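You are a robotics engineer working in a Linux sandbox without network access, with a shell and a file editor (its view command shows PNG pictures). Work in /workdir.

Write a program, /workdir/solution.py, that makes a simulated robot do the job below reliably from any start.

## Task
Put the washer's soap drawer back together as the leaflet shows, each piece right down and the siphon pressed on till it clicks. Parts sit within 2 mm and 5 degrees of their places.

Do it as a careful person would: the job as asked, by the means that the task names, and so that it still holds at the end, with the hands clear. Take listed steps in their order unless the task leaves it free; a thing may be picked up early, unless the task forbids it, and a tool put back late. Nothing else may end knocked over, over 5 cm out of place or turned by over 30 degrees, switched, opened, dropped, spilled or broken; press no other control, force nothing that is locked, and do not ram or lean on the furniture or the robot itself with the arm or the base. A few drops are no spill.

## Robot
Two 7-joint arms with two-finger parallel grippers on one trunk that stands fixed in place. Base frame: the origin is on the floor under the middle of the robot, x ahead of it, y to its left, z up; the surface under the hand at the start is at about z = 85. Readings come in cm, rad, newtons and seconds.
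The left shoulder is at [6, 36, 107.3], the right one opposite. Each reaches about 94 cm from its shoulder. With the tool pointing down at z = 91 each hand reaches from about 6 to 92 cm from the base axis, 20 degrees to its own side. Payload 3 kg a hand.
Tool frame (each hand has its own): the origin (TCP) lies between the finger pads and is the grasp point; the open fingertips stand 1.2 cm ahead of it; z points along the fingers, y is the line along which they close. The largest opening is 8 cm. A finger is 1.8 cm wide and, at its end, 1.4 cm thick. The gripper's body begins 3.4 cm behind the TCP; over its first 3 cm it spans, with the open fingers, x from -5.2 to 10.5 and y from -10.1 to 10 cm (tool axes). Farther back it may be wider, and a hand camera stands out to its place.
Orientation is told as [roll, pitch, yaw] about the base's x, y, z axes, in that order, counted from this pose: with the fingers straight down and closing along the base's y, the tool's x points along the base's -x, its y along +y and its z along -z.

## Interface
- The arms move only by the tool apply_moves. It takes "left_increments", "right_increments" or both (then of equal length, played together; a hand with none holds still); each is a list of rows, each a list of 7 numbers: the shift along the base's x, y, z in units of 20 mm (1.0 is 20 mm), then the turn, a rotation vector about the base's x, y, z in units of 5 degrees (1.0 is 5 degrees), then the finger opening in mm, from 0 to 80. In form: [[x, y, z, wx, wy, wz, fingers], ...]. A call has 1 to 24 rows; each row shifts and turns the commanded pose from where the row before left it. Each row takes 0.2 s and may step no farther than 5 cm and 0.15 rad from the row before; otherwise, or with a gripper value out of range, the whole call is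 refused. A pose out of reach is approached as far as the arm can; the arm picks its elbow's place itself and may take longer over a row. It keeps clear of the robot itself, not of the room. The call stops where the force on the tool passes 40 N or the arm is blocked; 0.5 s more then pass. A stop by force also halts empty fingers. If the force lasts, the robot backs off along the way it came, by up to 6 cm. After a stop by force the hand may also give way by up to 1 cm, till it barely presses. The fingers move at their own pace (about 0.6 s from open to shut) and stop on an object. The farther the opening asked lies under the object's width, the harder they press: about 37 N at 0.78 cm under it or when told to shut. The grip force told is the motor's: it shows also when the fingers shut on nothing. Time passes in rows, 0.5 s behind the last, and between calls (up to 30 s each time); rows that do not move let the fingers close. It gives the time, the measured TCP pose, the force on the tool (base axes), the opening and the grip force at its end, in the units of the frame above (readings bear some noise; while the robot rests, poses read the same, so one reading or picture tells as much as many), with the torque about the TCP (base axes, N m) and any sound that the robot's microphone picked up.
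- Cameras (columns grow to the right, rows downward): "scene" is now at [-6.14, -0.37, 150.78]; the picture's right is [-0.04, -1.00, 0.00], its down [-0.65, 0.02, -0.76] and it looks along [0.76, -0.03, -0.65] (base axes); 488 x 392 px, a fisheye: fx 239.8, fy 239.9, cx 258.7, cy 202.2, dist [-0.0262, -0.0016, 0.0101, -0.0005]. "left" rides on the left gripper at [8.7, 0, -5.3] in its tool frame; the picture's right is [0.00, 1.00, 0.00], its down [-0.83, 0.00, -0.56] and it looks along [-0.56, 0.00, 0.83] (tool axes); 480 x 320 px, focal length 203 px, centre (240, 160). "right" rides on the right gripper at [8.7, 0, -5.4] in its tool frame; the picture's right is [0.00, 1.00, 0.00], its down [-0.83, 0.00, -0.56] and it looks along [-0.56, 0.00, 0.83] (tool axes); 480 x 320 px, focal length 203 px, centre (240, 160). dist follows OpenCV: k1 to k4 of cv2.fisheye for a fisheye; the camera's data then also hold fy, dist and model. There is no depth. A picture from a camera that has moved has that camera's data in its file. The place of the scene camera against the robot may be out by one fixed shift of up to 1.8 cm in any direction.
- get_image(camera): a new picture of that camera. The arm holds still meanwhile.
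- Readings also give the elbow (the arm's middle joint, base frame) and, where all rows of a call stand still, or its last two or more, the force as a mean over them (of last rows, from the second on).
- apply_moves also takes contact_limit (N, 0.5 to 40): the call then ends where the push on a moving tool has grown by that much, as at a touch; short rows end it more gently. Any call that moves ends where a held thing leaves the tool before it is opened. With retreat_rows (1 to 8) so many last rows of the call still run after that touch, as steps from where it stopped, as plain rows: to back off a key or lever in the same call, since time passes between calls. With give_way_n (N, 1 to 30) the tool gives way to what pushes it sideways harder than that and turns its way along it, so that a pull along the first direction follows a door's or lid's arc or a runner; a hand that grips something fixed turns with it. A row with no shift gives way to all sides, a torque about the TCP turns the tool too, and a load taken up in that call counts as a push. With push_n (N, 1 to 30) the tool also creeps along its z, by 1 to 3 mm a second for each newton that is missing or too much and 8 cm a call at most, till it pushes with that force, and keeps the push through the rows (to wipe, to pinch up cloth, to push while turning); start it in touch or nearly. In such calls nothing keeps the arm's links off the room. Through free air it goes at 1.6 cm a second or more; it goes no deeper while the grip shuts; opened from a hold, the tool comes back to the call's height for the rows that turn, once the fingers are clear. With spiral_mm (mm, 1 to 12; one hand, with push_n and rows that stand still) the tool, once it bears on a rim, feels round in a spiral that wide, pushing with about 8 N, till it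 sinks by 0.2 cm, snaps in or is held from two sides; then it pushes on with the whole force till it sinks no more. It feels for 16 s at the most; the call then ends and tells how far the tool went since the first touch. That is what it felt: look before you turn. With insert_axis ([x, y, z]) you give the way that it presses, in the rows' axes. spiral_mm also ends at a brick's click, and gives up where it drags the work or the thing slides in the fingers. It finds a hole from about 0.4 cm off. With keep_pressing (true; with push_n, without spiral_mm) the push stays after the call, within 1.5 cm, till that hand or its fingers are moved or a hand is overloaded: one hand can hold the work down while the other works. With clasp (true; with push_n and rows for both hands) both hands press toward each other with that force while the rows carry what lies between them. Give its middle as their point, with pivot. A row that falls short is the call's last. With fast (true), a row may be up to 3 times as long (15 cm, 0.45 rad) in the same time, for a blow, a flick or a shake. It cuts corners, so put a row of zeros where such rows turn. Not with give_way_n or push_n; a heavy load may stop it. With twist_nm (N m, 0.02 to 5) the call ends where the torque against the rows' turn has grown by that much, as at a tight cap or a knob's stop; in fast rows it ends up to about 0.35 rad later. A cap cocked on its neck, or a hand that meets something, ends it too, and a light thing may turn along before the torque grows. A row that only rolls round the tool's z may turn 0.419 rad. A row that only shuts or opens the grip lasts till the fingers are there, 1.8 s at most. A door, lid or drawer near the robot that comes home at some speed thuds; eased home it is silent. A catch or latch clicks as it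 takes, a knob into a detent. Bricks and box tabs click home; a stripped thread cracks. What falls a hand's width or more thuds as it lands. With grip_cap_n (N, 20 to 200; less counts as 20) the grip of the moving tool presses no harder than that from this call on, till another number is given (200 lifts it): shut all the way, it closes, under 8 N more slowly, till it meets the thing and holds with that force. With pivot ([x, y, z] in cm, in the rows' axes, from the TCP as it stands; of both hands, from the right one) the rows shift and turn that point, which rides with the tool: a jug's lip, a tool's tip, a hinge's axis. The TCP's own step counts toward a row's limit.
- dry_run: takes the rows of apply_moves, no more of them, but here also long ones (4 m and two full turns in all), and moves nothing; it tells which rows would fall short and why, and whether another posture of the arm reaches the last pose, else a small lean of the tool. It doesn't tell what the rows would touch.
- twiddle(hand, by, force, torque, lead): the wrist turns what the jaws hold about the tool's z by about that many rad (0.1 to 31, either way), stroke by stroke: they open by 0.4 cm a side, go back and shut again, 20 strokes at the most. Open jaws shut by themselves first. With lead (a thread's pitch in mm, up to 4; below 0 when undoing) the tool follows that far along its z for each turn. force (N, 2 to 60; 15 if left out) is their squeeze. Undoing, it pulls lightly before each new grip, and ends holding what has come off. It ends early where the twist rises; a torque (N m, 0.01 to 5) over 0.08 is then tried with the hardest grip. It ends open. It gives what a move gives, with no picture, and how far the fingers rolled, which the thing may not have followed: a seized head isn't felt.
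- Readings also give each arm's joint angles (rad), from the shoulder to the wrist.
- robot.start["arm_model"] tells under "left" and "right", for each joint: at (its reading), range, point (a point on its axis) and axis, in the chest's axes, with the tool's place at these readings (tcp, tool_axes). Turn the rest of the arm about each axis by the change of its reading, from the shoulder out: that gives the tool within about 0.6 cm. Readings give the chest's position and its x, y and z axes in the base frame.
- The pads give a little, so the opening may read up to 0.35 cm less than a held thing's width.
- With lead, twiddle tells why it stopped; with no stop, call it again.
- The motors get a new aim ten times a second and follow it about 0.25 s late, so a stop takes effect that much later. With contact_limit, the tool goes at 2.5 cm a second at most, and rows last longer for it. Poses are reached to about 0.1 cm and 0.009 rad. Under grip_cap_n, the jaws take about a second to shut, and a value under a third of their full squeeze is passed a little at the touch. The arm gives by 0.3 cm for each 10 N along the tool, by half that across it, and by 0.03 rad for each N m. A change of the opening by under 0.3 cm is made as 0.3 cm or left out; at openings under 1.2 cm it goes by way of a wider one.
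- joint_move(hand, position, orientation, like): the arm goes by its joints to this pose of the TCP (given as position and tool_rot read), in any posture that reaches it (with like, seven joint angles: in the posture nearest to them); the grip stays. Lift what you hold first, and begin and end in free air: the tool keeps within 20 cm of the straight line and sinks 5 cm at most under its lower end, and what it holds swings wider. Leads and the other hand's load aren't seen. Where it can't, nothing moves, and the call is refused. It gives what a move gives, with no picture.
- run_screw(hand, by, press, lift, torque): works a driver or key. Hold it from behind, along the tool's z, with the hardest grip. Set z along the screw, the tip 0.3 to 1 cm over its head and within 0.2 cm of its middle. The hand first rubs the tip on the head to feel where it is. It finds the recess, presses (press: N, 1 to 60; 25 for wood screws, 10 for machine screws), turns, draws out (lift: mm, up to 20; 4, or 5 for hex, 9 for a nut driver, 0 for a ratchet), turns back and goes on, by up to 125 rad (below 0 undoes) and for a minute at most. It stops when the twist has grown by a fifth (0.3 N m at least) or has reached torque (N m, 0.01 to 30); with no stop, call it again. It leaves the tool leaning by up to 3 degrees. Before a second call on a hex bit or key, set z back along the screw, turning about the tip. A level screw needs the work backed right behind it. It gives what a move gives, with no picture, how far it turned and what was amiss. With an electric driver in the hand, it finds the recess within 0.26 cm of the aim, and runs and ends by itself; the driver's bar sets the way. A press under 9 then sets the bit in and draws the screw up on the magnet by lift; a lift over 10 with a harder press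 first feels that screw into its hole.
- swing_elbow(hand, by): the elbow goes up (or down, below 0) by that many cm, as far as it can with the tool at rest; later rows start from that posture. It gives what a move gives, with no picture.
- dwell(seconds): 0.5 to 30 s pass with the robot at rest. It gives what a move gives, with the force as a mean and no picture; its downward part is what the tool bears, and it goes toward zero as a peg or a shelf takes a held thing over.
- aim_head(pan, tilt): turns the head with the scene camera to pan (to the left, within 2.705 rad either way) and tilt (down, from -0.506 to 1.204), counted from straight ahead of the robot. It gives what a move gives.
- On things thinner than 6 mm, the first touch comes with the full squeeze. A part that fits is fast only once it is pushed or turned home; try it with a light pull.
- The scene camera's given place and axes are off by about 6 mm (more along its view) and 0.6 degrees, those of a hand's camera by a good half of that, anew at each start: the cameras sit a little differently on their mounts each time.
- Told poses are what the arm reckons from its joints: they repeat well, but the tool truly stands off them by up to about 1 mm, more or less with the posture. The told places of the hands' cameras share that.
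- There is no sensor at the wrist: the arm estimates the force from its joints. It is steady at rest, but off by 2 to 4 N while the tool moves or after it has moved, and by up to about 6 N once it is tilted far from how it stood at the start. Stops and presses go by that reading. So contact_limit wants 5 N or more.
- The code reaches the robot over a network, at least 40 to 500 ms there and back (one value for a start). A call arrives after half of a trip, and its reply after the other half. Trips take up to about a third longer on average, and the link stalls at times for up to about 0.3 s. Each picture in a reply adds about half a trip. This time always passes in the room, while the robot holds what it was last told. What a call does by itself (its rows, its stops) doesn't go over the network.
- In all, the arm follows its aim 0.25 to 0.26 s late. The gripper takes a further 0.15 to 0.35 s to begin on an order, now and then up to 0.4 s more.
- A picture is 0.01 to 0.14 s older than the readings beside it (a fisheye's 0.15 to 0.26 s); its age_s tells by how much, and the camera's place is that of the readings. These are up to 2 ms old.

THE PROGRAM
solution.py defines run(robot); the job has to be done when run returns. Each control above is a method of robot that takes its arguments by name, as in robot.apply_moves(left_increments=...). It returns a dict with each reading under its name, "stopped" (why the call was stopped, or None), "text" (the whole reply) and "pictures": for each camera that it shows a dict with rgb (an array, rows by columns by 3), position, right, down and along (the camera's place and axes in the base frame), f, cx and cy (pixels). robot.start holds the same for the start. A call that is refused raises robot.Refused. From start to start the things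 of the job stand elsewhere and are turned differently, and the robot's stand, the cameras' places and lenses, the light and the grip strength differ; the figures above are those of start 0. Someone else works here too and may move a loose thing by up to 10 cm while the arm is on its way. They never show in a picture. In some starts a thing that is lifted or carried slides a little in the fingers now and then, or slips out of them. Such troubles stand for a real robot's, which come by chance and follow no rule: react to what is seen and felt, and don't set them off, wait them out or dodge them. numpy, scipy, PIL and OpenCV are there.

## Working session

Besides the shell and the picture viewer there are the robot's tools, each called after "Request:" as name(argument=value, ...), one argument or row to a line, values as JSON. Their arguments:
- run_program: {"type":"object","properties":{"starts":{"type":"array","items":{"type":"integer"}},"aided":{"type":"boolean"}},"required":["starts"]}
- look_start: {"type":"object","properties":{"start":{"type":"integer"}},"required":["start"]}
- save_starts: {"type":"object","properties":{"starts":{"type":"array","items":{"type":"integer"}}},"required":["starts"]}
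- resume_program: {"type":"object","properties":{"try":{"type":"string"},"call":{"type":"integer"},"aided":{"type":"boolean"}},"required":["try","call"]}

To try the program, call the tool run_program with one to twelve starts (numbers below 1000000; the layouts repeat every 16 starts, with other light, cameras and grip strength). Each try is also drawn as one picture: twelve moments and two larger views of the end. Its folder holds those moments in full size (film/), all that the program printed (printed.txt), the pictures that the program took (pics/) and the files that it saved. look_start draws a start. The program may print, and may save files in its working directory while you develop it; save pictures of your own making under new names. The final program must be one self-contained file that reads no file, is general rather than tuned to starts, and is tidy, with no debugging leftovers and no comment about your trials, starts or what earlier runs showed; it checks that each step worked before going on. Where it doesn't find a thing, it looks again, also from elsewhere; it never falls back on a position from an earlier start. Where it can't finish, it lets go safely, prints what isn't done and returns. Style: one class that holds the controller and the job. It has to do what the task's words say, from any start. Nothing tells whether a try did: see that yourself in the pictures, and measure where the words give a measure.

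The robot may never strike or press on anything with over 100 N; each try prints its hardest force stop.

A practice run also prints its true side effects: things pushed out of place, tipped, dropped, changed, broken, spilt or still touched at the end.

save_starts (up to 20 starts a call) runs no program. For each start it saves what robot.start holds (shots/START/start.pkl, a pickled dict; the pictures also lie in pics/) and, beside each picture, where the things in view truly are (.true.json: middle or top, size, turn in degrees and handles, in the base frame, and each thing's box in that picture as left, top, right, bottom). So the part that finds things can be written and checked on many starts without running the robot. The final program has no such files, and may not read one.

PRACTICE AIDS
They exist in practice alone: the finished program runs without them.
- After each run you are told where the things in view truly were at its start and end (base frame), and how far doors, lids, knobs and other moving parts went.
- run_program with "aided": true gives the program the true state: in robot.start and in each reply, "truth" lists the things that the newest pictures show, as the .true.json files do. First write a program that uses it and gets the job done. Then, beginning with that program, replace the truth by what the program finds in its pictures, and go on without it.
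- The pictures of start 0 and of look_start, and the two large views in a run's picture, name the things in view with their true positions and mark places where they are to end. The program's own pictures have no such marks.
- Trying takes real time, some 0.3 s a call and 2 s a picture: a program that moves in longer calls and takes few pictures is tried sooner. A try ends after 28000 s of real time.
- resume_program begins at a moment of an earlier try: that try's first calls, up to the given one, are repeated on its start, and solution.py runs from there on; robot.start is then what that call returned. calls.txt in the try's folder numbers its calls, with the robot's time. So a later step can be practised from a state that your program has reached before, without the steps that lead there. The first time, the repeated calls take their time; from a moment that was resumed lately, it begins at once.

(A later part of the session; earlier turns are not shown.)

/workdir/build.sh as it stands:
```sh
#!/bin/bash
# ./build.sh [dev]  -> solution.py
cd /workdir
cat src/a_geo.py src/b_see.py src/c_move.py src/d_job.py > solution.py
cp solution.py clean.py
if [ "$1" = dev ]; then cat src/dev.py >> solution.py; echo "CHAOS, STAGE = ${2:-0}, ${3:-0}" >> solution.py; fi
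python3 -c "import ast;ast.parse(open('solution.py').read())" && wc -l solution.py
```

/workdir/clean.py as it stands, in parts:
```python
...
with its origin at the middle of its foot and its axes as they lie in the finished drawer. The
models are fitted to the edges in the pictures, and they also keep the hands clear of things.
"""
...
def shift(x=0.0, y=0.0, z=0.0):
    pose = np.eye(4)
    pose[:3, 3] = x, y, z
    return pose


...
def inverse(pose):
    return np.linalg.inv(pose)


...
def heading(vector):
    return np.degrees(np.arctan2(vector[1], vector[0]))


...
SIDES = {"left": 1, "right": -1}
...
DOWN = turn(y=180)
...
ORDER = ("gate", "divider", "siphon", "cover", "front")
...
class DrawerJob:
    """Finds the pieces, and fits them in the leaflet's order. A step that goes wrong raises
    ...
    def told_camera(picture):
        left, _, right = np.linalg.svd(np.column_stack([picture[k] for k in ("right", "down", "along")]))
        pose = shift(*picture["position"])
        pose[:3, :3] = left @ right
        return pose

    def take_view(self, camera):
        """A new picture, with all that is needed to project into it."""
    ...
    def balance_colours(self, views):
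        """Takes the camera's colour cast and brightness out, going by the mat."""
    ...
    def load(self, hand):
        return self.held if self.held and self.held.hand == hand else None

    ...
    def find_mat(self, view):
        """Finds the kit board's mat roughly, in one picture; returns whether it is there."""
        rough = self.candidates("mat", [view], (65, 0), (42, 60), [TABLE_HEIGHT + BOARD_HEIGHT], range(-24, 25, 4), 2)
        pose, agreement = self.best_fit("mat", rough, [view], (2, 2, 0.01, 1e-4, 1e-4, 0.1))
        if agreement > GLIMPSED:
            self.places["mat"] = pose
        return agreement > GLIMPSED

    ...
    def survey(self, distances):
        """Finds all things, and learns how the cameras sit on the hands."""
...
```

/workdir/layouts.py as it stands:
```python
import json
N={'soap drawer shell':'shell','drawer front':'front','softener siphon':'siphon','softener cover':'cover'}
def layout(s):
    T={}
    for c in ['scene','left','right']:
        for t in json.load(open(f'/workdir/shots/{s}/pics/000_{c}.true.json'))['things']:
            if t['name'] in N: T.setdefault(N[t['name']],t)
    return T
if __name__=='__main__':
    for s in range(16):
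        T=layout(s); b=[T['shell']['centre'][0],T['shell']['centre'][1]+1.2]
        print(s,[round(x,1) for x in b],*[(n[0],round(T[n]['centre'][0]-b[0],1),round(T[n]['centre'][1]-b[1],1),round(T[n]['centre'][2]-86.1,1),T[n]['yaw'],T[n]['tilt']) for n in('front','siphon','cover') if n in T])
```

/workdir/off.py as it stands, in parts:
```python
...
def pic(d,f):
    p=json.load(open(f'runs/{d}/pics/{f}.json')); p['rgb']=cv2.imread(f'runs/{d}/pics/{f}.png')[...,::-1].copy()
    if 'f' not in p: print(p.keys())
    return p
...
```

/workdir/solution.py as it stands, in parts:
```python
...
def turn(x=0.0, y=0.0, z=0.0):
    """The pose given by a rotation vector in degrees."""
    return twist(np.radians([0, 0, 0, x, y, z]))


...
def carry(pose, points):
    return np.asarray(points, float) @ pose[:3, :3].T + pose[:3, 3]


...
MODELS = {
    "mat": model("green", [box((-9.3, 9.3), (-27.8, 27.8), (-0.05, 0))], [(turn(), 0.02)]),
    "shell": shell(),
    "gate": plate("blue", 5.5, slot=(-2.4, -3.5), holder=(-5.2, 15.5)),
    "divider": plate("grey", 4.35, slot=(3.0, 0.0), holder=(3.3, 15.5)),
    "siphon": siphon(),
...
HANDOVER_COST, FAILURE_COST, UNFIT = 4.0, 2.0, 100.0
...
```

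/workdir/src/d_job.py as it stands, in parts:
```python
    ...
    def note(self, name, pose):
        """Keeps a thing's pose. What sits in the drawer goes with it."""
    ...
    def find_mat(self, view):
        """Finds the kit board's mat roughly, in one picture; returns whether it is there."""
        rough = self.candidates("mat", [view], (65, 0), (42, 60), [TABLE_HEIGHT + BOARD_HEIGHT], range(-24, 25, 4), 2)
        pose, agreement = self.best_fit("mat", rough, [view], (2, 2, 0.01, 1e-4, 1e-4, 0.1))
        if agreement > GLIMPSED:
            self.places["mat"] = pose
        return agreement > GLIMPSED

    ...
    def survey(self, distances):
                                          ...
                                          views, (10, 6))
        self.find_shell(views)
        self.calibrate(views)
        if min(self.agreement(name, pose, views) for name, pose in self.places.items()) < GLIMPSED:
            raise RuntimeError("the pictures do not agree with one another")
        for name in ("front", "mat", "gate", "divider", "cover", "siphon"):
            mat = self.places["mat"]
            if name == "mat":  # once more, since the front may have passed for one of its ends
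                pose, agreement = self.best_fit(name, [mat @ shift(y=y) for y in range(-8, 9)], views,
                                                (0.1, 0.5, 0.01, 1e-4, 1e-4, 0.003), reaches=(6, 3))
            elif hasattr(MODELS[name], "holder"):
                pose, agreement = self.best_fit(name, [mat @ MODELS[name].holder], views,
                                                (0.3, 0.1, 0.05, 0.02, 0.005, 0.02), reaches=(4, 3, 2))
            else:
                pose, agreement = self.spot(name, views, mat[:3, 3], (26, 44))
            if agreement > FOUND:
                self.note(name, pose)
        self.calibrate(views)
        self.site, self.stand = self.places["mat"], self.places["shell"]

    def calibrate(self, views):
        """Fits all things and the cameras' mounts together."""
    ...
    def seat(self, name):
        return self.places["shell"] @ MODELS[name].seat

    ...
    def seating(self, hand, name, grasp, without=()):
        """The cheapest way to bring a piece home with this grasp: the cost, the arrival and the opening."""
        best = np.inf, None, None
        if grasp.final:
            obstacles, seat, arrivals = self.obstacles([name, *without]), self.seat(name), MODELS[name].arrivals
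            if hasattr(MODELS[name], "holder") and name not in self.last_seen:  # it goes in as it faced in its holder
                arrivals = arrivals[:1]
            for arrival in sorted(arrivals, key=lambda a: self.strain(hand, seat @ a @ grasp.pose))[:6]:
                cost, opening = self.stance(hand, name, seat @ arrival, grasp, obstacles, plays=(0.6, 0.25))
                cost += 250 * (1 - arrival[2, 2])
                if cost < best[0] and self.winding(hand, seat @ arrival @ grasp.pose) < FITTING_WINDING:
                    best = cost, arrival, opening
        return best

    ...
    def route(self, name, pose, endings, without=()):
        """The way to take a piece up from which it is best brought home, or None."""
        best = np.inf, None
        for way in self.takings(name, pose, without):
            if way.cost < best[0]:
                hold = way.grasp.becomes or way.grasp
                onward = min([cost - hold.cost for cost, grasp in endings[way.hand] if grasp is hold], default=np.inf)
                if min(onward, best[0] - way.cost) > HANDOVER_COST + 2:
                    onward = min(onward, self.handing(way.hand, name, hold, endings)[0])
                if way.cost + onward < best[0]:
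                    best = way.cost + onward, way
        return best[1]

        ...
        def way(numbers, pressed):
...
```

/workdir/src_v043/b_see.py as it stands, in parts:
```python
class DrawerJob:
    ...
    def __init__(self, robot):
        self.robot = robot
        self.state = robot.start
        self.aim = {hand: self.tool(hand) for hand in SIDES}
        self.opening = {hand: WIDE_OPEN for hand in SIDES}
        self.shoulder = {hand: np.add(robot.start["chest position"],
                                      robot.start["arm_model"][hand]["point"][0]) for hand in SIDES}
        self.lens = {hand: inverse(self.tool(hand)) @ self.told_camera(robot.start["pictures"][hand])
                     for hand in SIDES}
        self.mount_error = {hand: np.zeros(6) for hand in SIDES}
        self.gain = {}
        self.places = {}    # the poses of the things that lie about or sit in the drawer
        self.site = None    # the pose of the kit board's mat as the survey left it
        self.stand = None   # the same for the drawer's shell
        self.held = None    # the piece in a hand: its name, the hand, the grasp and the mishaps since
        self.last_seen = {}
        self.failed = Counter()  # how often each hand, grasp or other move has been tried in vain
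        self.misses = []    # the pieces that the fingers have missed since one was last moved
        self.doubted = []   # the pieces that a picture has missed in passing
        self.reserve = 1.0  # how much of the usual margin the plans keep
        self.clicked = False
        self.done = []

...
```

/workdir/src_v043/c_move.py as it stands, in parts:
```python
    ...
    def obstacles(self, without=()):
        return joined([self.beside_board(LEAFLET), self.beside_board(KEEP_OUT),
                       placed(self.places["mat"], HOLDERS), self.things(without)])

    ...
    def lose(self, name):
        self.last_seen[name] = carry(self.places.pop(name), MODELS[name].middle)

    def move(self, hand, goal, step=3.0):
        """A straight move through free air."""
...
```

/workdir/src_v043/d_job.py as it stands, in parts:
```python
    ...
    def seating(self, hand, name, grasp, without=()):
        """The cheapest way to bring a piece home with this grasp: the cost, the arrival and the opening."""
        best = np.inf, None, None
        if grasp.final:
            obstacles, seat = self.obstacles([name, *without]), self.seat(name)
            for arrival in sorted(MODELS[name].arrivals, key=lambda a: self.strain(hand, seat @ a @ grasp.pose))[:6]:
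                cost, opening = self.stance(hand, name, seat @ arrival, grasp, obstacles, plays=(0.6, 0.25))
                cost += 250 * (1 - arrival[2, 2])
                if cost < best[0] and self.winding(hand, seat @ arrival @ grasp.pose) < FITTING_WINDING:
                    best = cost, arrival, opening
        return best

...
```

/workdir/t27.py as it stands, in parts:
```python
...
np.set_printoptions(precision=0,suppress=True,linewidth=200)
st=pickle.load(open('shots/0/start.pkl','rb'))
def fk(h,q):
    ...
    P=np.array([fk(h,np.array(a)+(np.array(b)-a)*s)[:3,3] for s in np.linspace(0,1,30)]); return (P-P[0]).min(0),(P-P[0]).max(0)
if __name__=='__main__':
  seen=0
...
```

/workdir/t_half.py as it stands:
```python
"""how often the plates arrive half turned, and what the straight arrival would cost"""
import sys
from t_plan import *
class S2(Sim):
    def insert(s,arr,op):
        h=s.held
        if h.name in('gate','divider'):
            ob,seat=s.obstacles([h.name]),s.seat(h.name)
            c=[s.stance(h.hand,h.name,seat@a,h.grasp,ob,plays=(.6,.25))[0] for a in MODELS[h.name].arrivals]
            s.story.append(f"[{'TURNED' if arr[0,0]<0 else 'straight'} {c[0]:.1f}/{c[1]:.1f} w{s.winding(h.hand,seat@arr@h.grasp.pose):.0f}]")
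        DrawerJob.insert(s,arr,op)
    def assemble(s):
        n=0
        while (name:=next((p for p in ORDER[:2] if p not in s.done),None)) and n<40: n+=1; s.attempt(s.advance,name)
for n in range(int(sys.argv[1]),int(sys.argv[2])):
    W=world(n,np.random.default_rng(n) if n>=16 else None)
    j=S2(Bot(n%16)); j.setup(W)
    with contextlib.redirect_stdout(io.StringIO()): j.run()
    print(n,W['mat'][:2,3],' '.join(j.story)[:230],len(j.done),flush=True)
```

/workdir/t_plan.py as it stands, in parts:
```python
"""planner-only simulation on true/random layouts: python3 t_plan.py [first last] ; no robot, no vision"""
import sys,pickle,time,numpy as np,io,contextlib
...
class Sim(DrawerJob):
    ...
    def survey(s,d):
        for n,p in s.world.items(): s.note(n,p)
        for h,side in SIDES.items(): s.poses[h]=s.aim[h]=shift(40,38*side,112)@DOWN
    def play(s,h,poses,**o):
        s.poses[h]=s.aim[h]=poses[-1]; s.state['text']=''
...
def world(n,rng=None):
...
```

```bash
cd /workdir && cat > t_surv.py <<'E'
"""replays the survey of clean runs from their pictures: python3 t_surv.py RUNDIR ..."""
import sys,glob,json,pickle
from clean import *
class R:
    Refused=ZeroDivisionError
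    def get_image(s,camera): return {'pictures':{camera:s.p}}
def pic(d,f):
    p=json.load(open(f'runs/{d}/pics/{f}.json')); p['rgb']=cv2.imread(f'runs/{d}/pics/{f}.png')[...,::-1].copy(); return p
START=pickle.load(open('shots/0/start.pkl','rb'))
class J(DrawerJob):
    def tool(s,h): return s.tools[h] if hasattr(s,'tools') else DrawerJob.tool(s,h)
    def gap(s,h): return 8.
    def view(s,f):
        h=f.split('_')[1]; s.robot.p=pic(s.d,f)
        s.tools={k:shift(20,60*v,140)@DOWN for k,v in SIDES.items()}
        if h!='scene': s.tools[h]=s.told_camera(s.robot.p)@inverse(s.lens[h])
        v=s.take_view(h); v.n=f; return v
    def look_round(s,hand,t,count,*a,**k):
        out=[]
        while s.fs and len(out)<count and s.fs[0].endswith(hand): out.append(s.view(s.fs.pop(0)))
        s.seen+=out; return out
    def find_board(s):
        s.find_mat(s.view(s.fs.pop(0)))
        v=s.look_round(s.fs[0].split('_')[1],0,1); s.balance_colours(v); s.find_mat(v[0]); s.seen=[]
    def best_fit(s,n,*a,**k):
        r=DrawerJob.best_fit(s,n,*a,**k); s.last[n]=r; return r
def replay(d):
    r=R(); r.start=START; j=J(r); j.d=d; j.last={}; j.seen=[]
    j.fs=[f.split('/')[-1][:-4] for f in sorted(glob.glob(f'runs/{d}/pics/*.png'),key=lambda f:int(f.split('/')[-1].split('_')[0]))][3:]
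    j.survey(np.array([23,28])); return j
if __name__=='__main__':
    for d in sys.argv[1:]:
        d=d.split('/')[-1]
        try:
            j=replay(d); print(d,int(d.split('start')[1])%16,' '.join(f'{n[:3]} {j.last[n][1]:.2f}' for n in ORDER),flush=True)
        except Exception as e: print(d,'ERR',repr(e))
E
L=$(ls -d runs/0{20,21,29,33,35,43,44}_start* | python3 -c "
import sys
print(' '.join(l.strip() for l in sys.stdin if int(l.split('start')[1])%16 in (12,10,15,11,4)))"); set -- $L; n=$(( $# / 2 )); (OMP_NUM_THREADS=1 timeout 560 python3 t_surv.py ${@:1:$n} > /tmp/s1.txt & OMP_NUM_THREADS=1 timeout 560 python3 t_surv.py ${@:$((n+1))} > /tmp/s2.txt; wait); cat /tmp/s1.txt /tmp/s2.txt | sort -k2,2n
```

```text
020_start106 ERR RuntimeError('the right hand has no place to look from')
043_start8154 ERR RuntimeError('the right hand has no place to look from')
020_start100 4 gat 0.83 div 0.60 sip 0.83 cov 0.79 fro 0.67
029_start4052 4 gat 0.82 div 0.62 sip 0.85 cov 0.80 fro 0.68
033_start4324 4 gat 0.80 div 0.59 sip 0.81 cov 0.80 fro 0.64
035_start6052 4 gat 0.82 div 0.63 sip 0.83 cov 0.80 fro 0.67
043_start8052 4 gat 0.79 div 0.57 sip 0.86 cov 0.80 fro 0.66
044_start9012 4 gat 0.80 div 0.56 sip 0.84 cov 0.78 fro 0.67
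044_start9028 4 gat 0.85 div 0.60 sip 0.83 cov 0.79 fro 0.69
021_start600010 10 gat 0.79 div 0.47 sip 0.79 cov 0.83 fro 0.64
029_start4154 10 gat 0.84 div 0.52 sip 0.68 cov 0.78 fro 0.69
020_start107 11 gat 0.83 div 0.59 sip 0.80 cov 0.74 fro 0.67
033_start4171 11 gat 0.81 div 0.55 sip 0.79 cov 0.81 fro 0.68
035_start6171 11 gat 0.82 div 0.54 sip 0.83 cov 0.81 fro 0.65
020_start108 12 gat 0.08 div 0.00 sip 0.82 cov 0.82 fro 0.75
021_start777772 12 gat 0.79 div 0.68 sip 0.87 cov 0.79 fro 0.80
033_start4188 12 gat 0.78 div 0.63 sip 0.90 cov 0.79 fro 0.81
035_start6188 12 gat 0.79 div 0.62 sip 0.85 cov 0.76 fro 0.80
044_start9020 12 gat 0.70 div 0.60 sip 0.80 cov 0.79 fro 0.74
044_start9036 12 gat 0.07 div 0.00 sip 0.85 cov 0.82 fro 0.74
044_start9052 12 gat 0.73 div 0.60 sip 0.72 cov 0.75 fro 0.75
021_start111 15 gat 0.09 div 0.09 sip 0.78 cov 0.47 fro 0.61
033_start4239 15 gat 0.08 div 0.11 sip 0.78 cov 0.56 fro 0.63
035_start6239 15 gat 0.10 div 0.09 sip 0.82 cov 0.54 fro 0.63
```

```bash
cd /workdir && cat > t_s2.py <<'E'
from t_surv import *
import clean
np.set_printoptions(precision=2,suppress=True)
orig=J.best_fit
def bf(s,n,poses,*a,**k):
    r=orig(s,n,poses,*a,**k)
    if n in('mat','shell','gate') and r[0] is not None: print('   ',n,len(poses),r[0][:3,3],'yaw %.1f'%heading(r[0][:3,0]),'%.2f'%r[1])
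    return r
J.best_fit=bf
for d in sys.argv[1:]:
    print(d); j=replay(d); print('  final mat',j.places['mat'][:3,3],'shell',j.places['shell'][:3,3],[v.n for v in j.seen])
E
python3 t_s2.py 044_start9036 020_start108 035_start6239 044_start9020; sed -n 758,780p solution.py
```

```text
044_start9036
    mat 2 [64.38 -4.99 86.15] yaw -0.2 0.57
    mat 2 [ 65.11 -14.74  86.15] yaw -0.2 0.33
    shell 3 [65.43 -5.04 86.61] yaw -0.3 0.46
    mat 17 [65.51 -6.61 86.11] yaw 0.2 0.58
    gate 1 [60.41  8.88 86.11] yaw 0.2 0.07
  final mat [65.52 -6.59 86.05] shell [65.52 -5.07 86.12] ['021_left', '026_left', '031_left', '035_left', '040_left', '045_left', '051_right', '056_right', '061_right', '066_right', '070_right', '075_right']
020_start108
    mat 2 [66.08 -5.36 86.15] yaw 0.4 0.63
    mat 2 [ 65.33 -14.82  86.15] yaw -0.2 0.33
    shell 3 [65.57 -5.08 85.87] yaw 0.2 0.65
    mat 17 [65.52 -6.57 85.87] yaw 0.2 0.61
    gate 1 [60.4   8.91 85.87] yaw 0.2 0.08
  final mat [65.53 -6.57 85.82] shell [65.52 -5.08 85.9 ] ['020_left', '024_left', '029_left', '032_left', '038_left', '042_left', '048_right', '052_right', '057_right', '061_right', '065_right', '070_right']
035_start6239
    mat 2 [65.16  2.03 86.15] yaw 0.1 0.62
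    mat 2 [65.44 -8.61 86.15] yaw 0.1 0.44
    shell 3 [65.58 -0.12 86.04] yaw -0.0 0.64
    mat 17 [65.58 -1.39 86.05] yaw -0.1 0.66
    gate 1 [60.66 14.09 86.04] yaw -0.1 0.10
  final mat [65.59 -0.98 86.02] shell [65.59 -0.13 86.06] ['020_left', '024_left', '029_left', '032_left', '037_left', '041_left', '047_right', '051_right', '056_right', '060_right', '064_right', '069_right']
044_start9020
    mat 2 [64.65 -3.91 86.15] yaw -1.0 0.54
    mat 2 [65.56 -3.98 86.15] yaw 0.4 0.62
    shell 3 [65.57 -5.14 86.25] yaw 0.2 0.59
    mat 17 [65.54 -3.94 85.93] yaw 0.2 0.78
    gate 1 [60.3  11.62 85.97] yaw 0.0 0.70
  final mat [65.54 -3.95 85.89] shell [65.55 -5.1  85.93] ['020_left', '024_left', '029_left', '033_left', '038_left', '042_left', '048_right', '052_right', '057_right', '061_right', '065_right', '070_right']
        """Refines each of the poses, and returns the best with its agreement. That is less for a
        loose piece that would be sunk in the table or hang in the air."""
        best = None, 0.0
        for pose in poses:
            pose, = self.refine([self.guess(name, pose, spreads, frame)], views, reaches)
            agreement = self.agreement(name, pose, views, outline_wanted)
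            if name in ORDER and not self.held:
                boxes, supports = placed(pose, MODELS[name].boxes), joined([self.ground(), self.obstacles([name])])
                agreement -= 0.3 * max(-clearance(boxes, self.ground()) - 0.25, clearance(boxes, supports) - 0.4, 0)
            best = max(best, (pose, agreement), key=lambda entry: entry[1])
        return best
    # ------------------------------------------------------------------------ arms

    def tool(self, hand):
        pose = shift(*self.state[f"{hand}_position"])
        pose[:3, :3] = Rotation.from_euler("xyz", self.state[f"{hand}_tool_rot"]).as_matrix()
        return pose @ DOWN

    def gap(self, hand):
        return self.state[f"{hand}_finger_gap"]

    def load(self, hand):
        return self.held if self.held and self.held.hand == hand else None
```

```bash
cd /workdir && cat > t_s3.py <<'E'
"""error of the mat after find_board, for all clean runs"""
from t_surv import *
from layouts import layout
out=[]
for d in sorted(glob.glob('runs/0*_start*')):
    d=d.split('/')[-1]
    if d[:3] not in ('020','021','029','033','035','043','044') or hash_(d)%2!=int(sys.argv[1]) if False else d[:3] not in ('020','021','029','033','035','043','044'): continue
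    out.append(d)
for d in out[int(sys.argv[1])::2]:
    r=R(); r.start=START; j=J(r); j.d=d; j.last={}; j.seen=[]
    j.fs=[f.split('/')[-1][:-4] for f in sorted(glob.glob(f'runs/{d}/pics/*.png'),key=lambda f:int(f.split('/')[-1].split('_')[0]))][3:]
    n=int(d.split('start')[1])%16; b=np.array(layout(n)['shell']['centre'][:2])+[0,1.2]
    j.find_mat(j.view(j.fs.pop(0))); e0=j.places['mat'][:2,3]-b; a0=j.last['mat'][1]
    v=j.look_round(j.fs[0].split('_')[1],0,1); j.balance_colours(v); j.find_mat(v[0]); e1=j.places['mat'][:2,3]-b
    print(d,n,'scene %.1f %.1f (%.2f) hand %.1f %.1f (%.2f)'%(*e0,a0,*e1,j.last['mat'][1]),flush=True)
E
export OMP_NUM_THREADS=1; (python3 t_s3.py 0 > /tmp/a0.txt & python3 t_s3.py 1 > /tmp/a1.txt; wait); cat /tmp/a0.txt /tmp/a1.txt > /tmp/before.txt; wc -l /tmp/before.txt; echo "before, off by more than 1.5:"; awk '{if ($4*$4+$5*$5>6 || $8*$8+$9*$9>2.25) print}' /tmp/before.txt | sort -k2,2n
```

```text
68 /tmp/before.txt
before, off by more than 1.5:
043_start8001 1 scene 3.4 1.5 (0.57) hand -0.4 0.3 (0.55)
021_start114 2 scene 0.9 -1.2 (0.61) hand 0.0 -2.8 (0.45)
035_start6018 2 scene -0.0 -0.5 (0.63) hand -0.4 -2.0 (0.48)
043_start8018 2 scene 2.3 0.4 (0.54) hand -0.3 -2.7 (0.47)
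035_start6035 3 scene 2.1 -1.5 (0.56) hand -0.5 -0.7 (0.39)
044_start9028 4 scene 2.0 1.6 (0.62) hand -0.0 0.0 (0.65)
043_start8103 7 scene 2.5 -1.1 (0.48) hand -0.1 -0.1 (0.61)
044_start9016 8 scene 2.6 0.3 (0.54) hand -0.2 -0.2 (0.55)
021_start600010 10 scene 2.9 -1.6 (0.57) hand -0.2 0.4 (0.56)
029_start4154 10 scene 0.6 1.9 (0.50) hand 0.1 -7.7 (0.36)
043_start8154 10 scene 0.2 1.5 (0.57) hand 0.2 1.5 (0.06)
033_start4171 11 scene 1.9 -0.1 (0.67) hand -0.2 -1.9 (0.47)
035_start6171 11 scene 1.6 -1.4 (0.71) hand -0.8 -2.6 (0.44)
020_start108 12 scene 0.6 -1.4 (0.63) hand -0.2 -10.8 (0.33)
021_start777772 12 scene 2.6 0.9 (0.67) hand 0.1 -0.9 (0.43)
033_start4188 12 scene 3.0 0.7 (0.39) hand -0.3 -0.0 (0.48)
044_start9036 12 scene -1.1 -1.0 (0.57) hand -0.4 -10.7 (0.33)
035_start6205 13 scene 0.0 -1.6 (0.54) hand 0.0 -1.6 (0.12)
035_start6222 14 scene 2.2 -1.3 (0.60) hand -0.2 0.2 (0.62)
021_start111 15 scene -0.1 1.6 (0.67) hand -0.1 -10.0 (0.38)
033_start4239 15 scene 0.7 0.1 (0.63) hand 0.3 -9.9 (0.47)
035_start6239 15 scene -0.3 1.0 (0.62) hand -0.1 -9.6 (0.44)
```

```bash
cd /workdir && cat > p.py <<'E'
p='src/d_job.py'; s=open(p).read()
old='''range(-24, 25, 4), 2)
        pose, agreement = self.best_fit("mat", rough, [view], (2, 2, 0.01, 1e-4, 1e-4, 0.1))
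'''
new='''range(-24, 25, 4), 2)
        if "mat" in self.places:
            rough += [self.places["mat"] @ shift(x, y) for x, y in product((-2, 0, 2), repeat=2)]
        pose, agreement = self.best_fit("mat", rough, [view], (2, 2, 0.01, 1e-4, 1e-4, 0.1))
'''
assert s.count(old)==1; s=s.replace(old,new)
old='for y in range(-8, 9)]'; assert s.count(old)==1; s=s.replace(old,'for y in range(-12, 13)]')
open(p,'w').write(s)
E
python3 p.py && ./build.sh && cp cand_044.py solution.py; export OMP_NUM_THREADS=1; (python3 t_s3.py 0 > /tmp/a0.txt & python3 t_s3.py 1 > /tmp/a1.txt; wait); cat /tmp/a0.txt /tmp/a1.txt > /tmp/after.txt; wc -l /tmp/after.txt; echo "after, off by more than 1:"; awk '{if ($8*$8+$9*$9>1) print}' /tmp/after.txt | sort -k2,2n
```

```text
1766 solution.py
68 /tmp/after.txt
after, off by more than 1:
```

```bash
cd /workdir && export OMP_NUM_THREADS=1; (timeout 570 python3 t_surv.py 020_start108 044_start9036 021_start111 033_start4239 035_start6239 029_start4154 021_start114 043_start8018 035_start6171 043_start8001 043_start8035 043_start8069 043_start8086 > /tmp/s1.txt & timeout 570 python3 t_surv.py 043_start8103 043_start8120 043_start8137 035_start6222 020_start109 021_start112 021_start600010 044_start9012 033_start4256 033_start4205 033_start4273 029_start4035 > /tmp/s2.txt; wait); cat /tmp/s1.txt /tmp/s2.txt | sort -k2,2n
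```

```text
021_start112 0 gat 0.83 div 0.61 sip 0.77 cov 0.64 fro 0.73
033_start4256 0 gat 0.87 div 0.64 sip 0.86 cov 0.69 fro 0.78
033_start4273 1 gat 0.73 div 0.59 sip 0.85 cov 0.81 fro 0.65
043_start8001 1 gat 0.82 div 0.58 sip 0.85 cov 0.85 fro 0.68
021_start114 2 gat 0.78 div 0.61 sip 0.83 cov 0.61 fro 0.64
043_start8018 2 gat 0.73 div 0.59 sip 0.81 cov 0.64 fro 0.64
029_start4035 3 gat 0.75 div 0.58 sip 0.90 cov 0.72 fro 0.72
043_start8035 3 gat 0.73 div 0.55 sip 0.85 cov 0.72 fro 0.69
044_start9012 4 gat 0.80 div 0.56 sip 0.84 cov 0.78 fro 0.67
043_start8069 5 gat 0.86 div 0.55 sip 0.86 cov 0.77 fro 0.74
043_start8086 6 gat 0.83 div 0.63 sip 0.88 cov 0.80 fro 0.74
043_start8103 7 gat 0.83 div 0.60 sip 0.87 cov 0.73 fro 0.76
043_start8120 8 gat 0.82 div 0.62 sip 0.83 cov 0.75 fro 0.68
043_start8137 9 gat 0.70 div 0.55 sip 0.85 cov 0.75 fro 0.74
021_start600010 10 gat 0.79 div 0.47 sip 0.79 cov 0.83 fro 0.64
029_start4154 10 gat 0.85 div 0.52 sip 0.69 cov 0.78 fro 0.71
035_start6171 11 gat 0.82 div 0.54 sip 0.83 cov 0.81 fro 0.65
020_start108 12 gat 0.67 div 0.76 sip 0.83 cov 0.82 fro 0.74
044_start9036 12 gat 0.70 div 0.68 sip 0.85 cov 0.83 fro 0.74
020_start109 13 gat 0.76 div 0.54 sip 0.83 cov 0.79 fro 0.76
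033_start4205 13 gat 0.73 div 0.59 sip 0.87 cov 0.79 fro 0.77
035_start6222 14 gat 0.76 div 0.56 sip 0.87 cov 0.80 fro 0.70
021_start111 15 gat 0.80 div 0.58 sip 0.79 cov 0.66 fro 0.64
033_start4239 15 gat 0.78 div 0.54 sip 0.77 cov 0.68 fro 0.66
035_start6239 15 gat 0.82 div 0.58 sip 0.83 cov 0.69 fro 0.74
```

```bash
cd /workdir && python3 - <<'E'
import cv2,numpy as np,glob
d='runs/044_start9036/pics/'
fs=['335_left','353_right','354_left','361_right','362_left','378_right','379_left','402_left','406_left']
ims=[]
for f in fs:
    im=np.ascontiguousarray(cv2.imread(d+f+'.png')[::-1,::-1]); cv2.putText(im,f,(4,14),0,.5,(0,255,255),2); ims.append(im)
cv2.imwrite('v/a.png',np.vstack([np.hstack(ims[i:i+3]) for i in range(0,len(ims),3)]))
E
sed -n 334,402p runs/044_start9036/calls.txt | awk '{printf "%s:%s:%s ", $1,$2,substr($4,1,3)}'; ls runs/044_start9036/pics | grep png | sort -n | awk -F_ '$1>410 && $1<520' | tr '\n' ' '
```

```text
334:774.5:app 335:776.0:app 336:778.2:app 337:780.4:app 338:780.9:dry 339:785.7:app 340:786.4:dry 341:787.8:app 342:793.7:app 343:797.5:app 344:799.1:app 345:801.4:app 346:803.6:app 347:805.6:app 348:808.2:app 349:808.7:dry 350:810.1:app 351:811.9:app 352:812.4:get 353:813.2:dry 354:819.0:app 355:820.6:app 356:821.0:get 357:821.8:dry 358:827.0:app 359:827.5:get 360:828.3:dry 361:833.0:app 362:833.5:get 363:842.1:app 364:842.6:dry 365:847.2:app 366:848.6:app 367:849.1:get 368:850.7:app 369:853.3:app 370:855.8:app 371:857.1:app 372:859.3:app 373:860.9:app 374:862.7:app 375:864.4:dry 376:865.7:app 377:871.2:app 378:873.3:app 379:873.9:dry 380:879.7:app 381:885.1:app 382:885.5:get 383:886.3:get 384:889.3:app 385:890.7:app 386:893.9:app 387:896.1:app 388:897.6:app 389:899.6:app 390:901.8:app 391:902.5:dry 392:908.3:app 393:911.3:app 394:912.0:dry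 395:917.8:app 396:923.7:app 397:927.9:app 398:930.5:app 399:932.7:app 400:933.2:dry 401:939.0:app 402:940.4:app 412_left.png 418_left.png 433_right.png 434_left.png 456_left.png 457_right.png 470_right.png 473_right.png 477_right.png 487_right.png 505_left.png 506_right.png 
```

View /workdir/v/a.png

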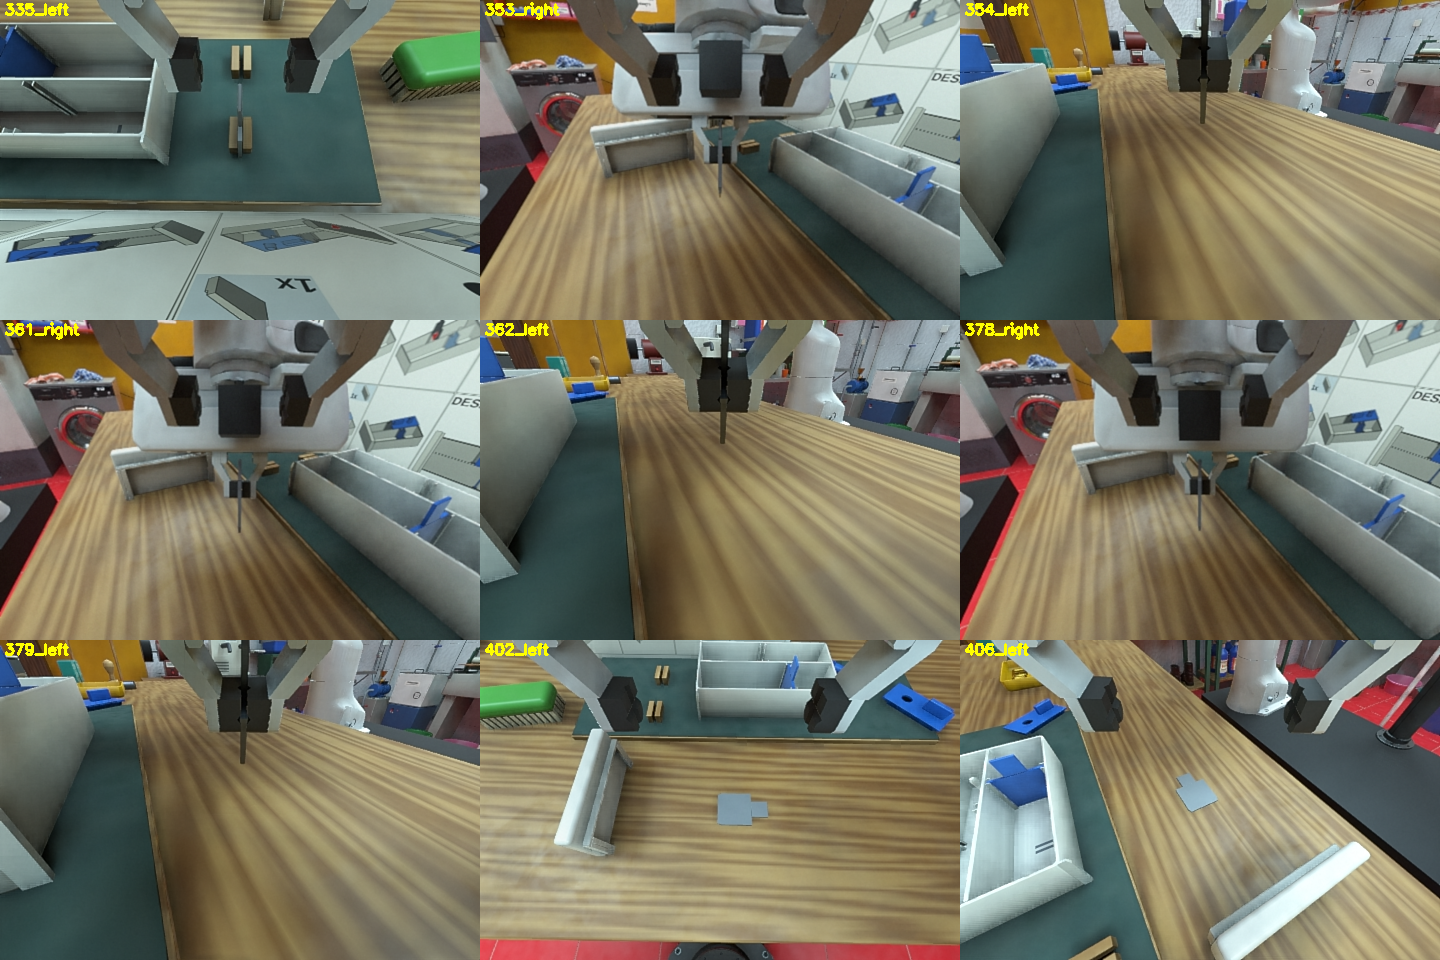

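```bash
cd /workdir && cat > p.py <<'E'
def sub(p,old,new):
    s=open(p).read(); assert s.count(old)==1,(p,old,s.count(old)); open(p,'w').write(s.replace(old,new))
sub('src/d_job.py','''            obstacles, seat, arrivals = self.obstacles([name, *without]), self.seat(name), MODELS[name].arrivals
            if hasattr(MODELS[name], "holder") and name not in self.last_seen:  # it goes in as it faced in its holder
                arrivals = arrivals[:1]
''','''            obstacles, seat = self.obstacles([name, *without]), self.seat(name)
            arrivals = [turn()] if name in self.direct else MODELS[name].arrivals
''')
sub('src/d_job.py','''                if min(onward, best[0] - way.cost) > HANDOVER_COST + 2:
''','''                if min(onward, best[0] - way.cost) > HANDOVER_COST + 2 and name not in self.direct:
''')
sub('src/d_job.py','''        self.site, self.stand = self.places["mat"], self.places["shell"]
''','''        self.site, self.stand = self.places["mat"], self.places["shell"]
        self.direct = {name for name in self.places if hasattr(MODELS[name], "holder")}
''')
sub('src/b_see.py','''        self.last_seen = {}
''','''        self.direct = set()  # the plates that are to go straight from their holders to their slots
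        self.last_seen = {}
''')
sub('src/c_move.py','''        self.last_seen[name] = carry(self.places.pop(name), MODELS[name].middle)
''','''        self.last_seen[name] = carry(self.places.pop(name), MODELS[name].middle)
        self.direct.discard(name)
''')
sub('t_plan.py','''        for n,p in s.world.items(): s.note(n,p)
''','''        for n,p in s.world.items(): s.note(n,p)
        s.direct={'gate','divider'}
''')
E
python3 p.py && ./build.sh && cp cand_044.py solution.py; sed -n 125,135p src/c_move.py; export OMP_NUM_THREADS=1; (timeout 550 python3 t_half.py 0 30 > /tmp/h1.txt & timeout 550 python3 t_half.py 30 70 > /tmp/h2.txt; wait); cat /tmp/h1.txt /tmp/h2.txt | wc -l; cat /tmp/h1.txt /tmp/h2.txt | grep -Ev '^[0-9]+ \[[^]]*\] gat-l\([0-9.,]*\) \[straight [^]]*\] div-l\([0-9.,]*\) \[straight [^]]*\] 2$'
```

```text
1768 solution.py
                self.held = None
                self.lose(name)
                self.set_fingers(hand, min(self.gap(hand) + NEARLY_SHUT, WIDE_OPEN))
                raise RuntimeError(f"the {name} has slipped out of the fingers")

    def lose(self, name):
        self.last_seen[name] = carry(self.places.pop(name), MODELS[name].middle)
        self.direct.discard(name)

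    def move(self, hand, goal, step=3.0):
        """A straight move through free air."""
70
10 [65.5  6. ] gat-l(0.3,0.7) [straight 0.0/0.4 w76] fro-l(1.6,0.0) ASIDE div-l(0.3,0.0) [straight 0.2/2.3 w72] 2
12 [65.5 -4. ] fro-l(1.6,0.0) ASIDE gat-l(0.3,0.0) [straight 0.0/0.2 w83] div-l(0.3,0.0) [straight 0.2/inf w78] 2
15 [65.5  1. ] fro-l(1.6,0.8) ASIDE gat-l(0.3,0.0) [straight 0.0/0.3 w80] div-l(0.3,0.0) [straight 0.2/2.2 w75] 2
```

```bash
cd /workdir && ./build.sh && cmp solution.py clean.py && cp solution.py cand_045.py && awk 'length>120' solution.py | wc -l
python3 -c "print([(n,n%16) for n in (10012,10028,10015,10031,10010,10011,10000,10013,10014,10004)])"
```

```text
1768 solution.py
0
[(10012, 12), (10028, 12), (10015, 15), (10031, 15), (10010, 10), (10011, 11), (10000, 0), (10013, 13), (10014, 14), (10004, 4)]
```

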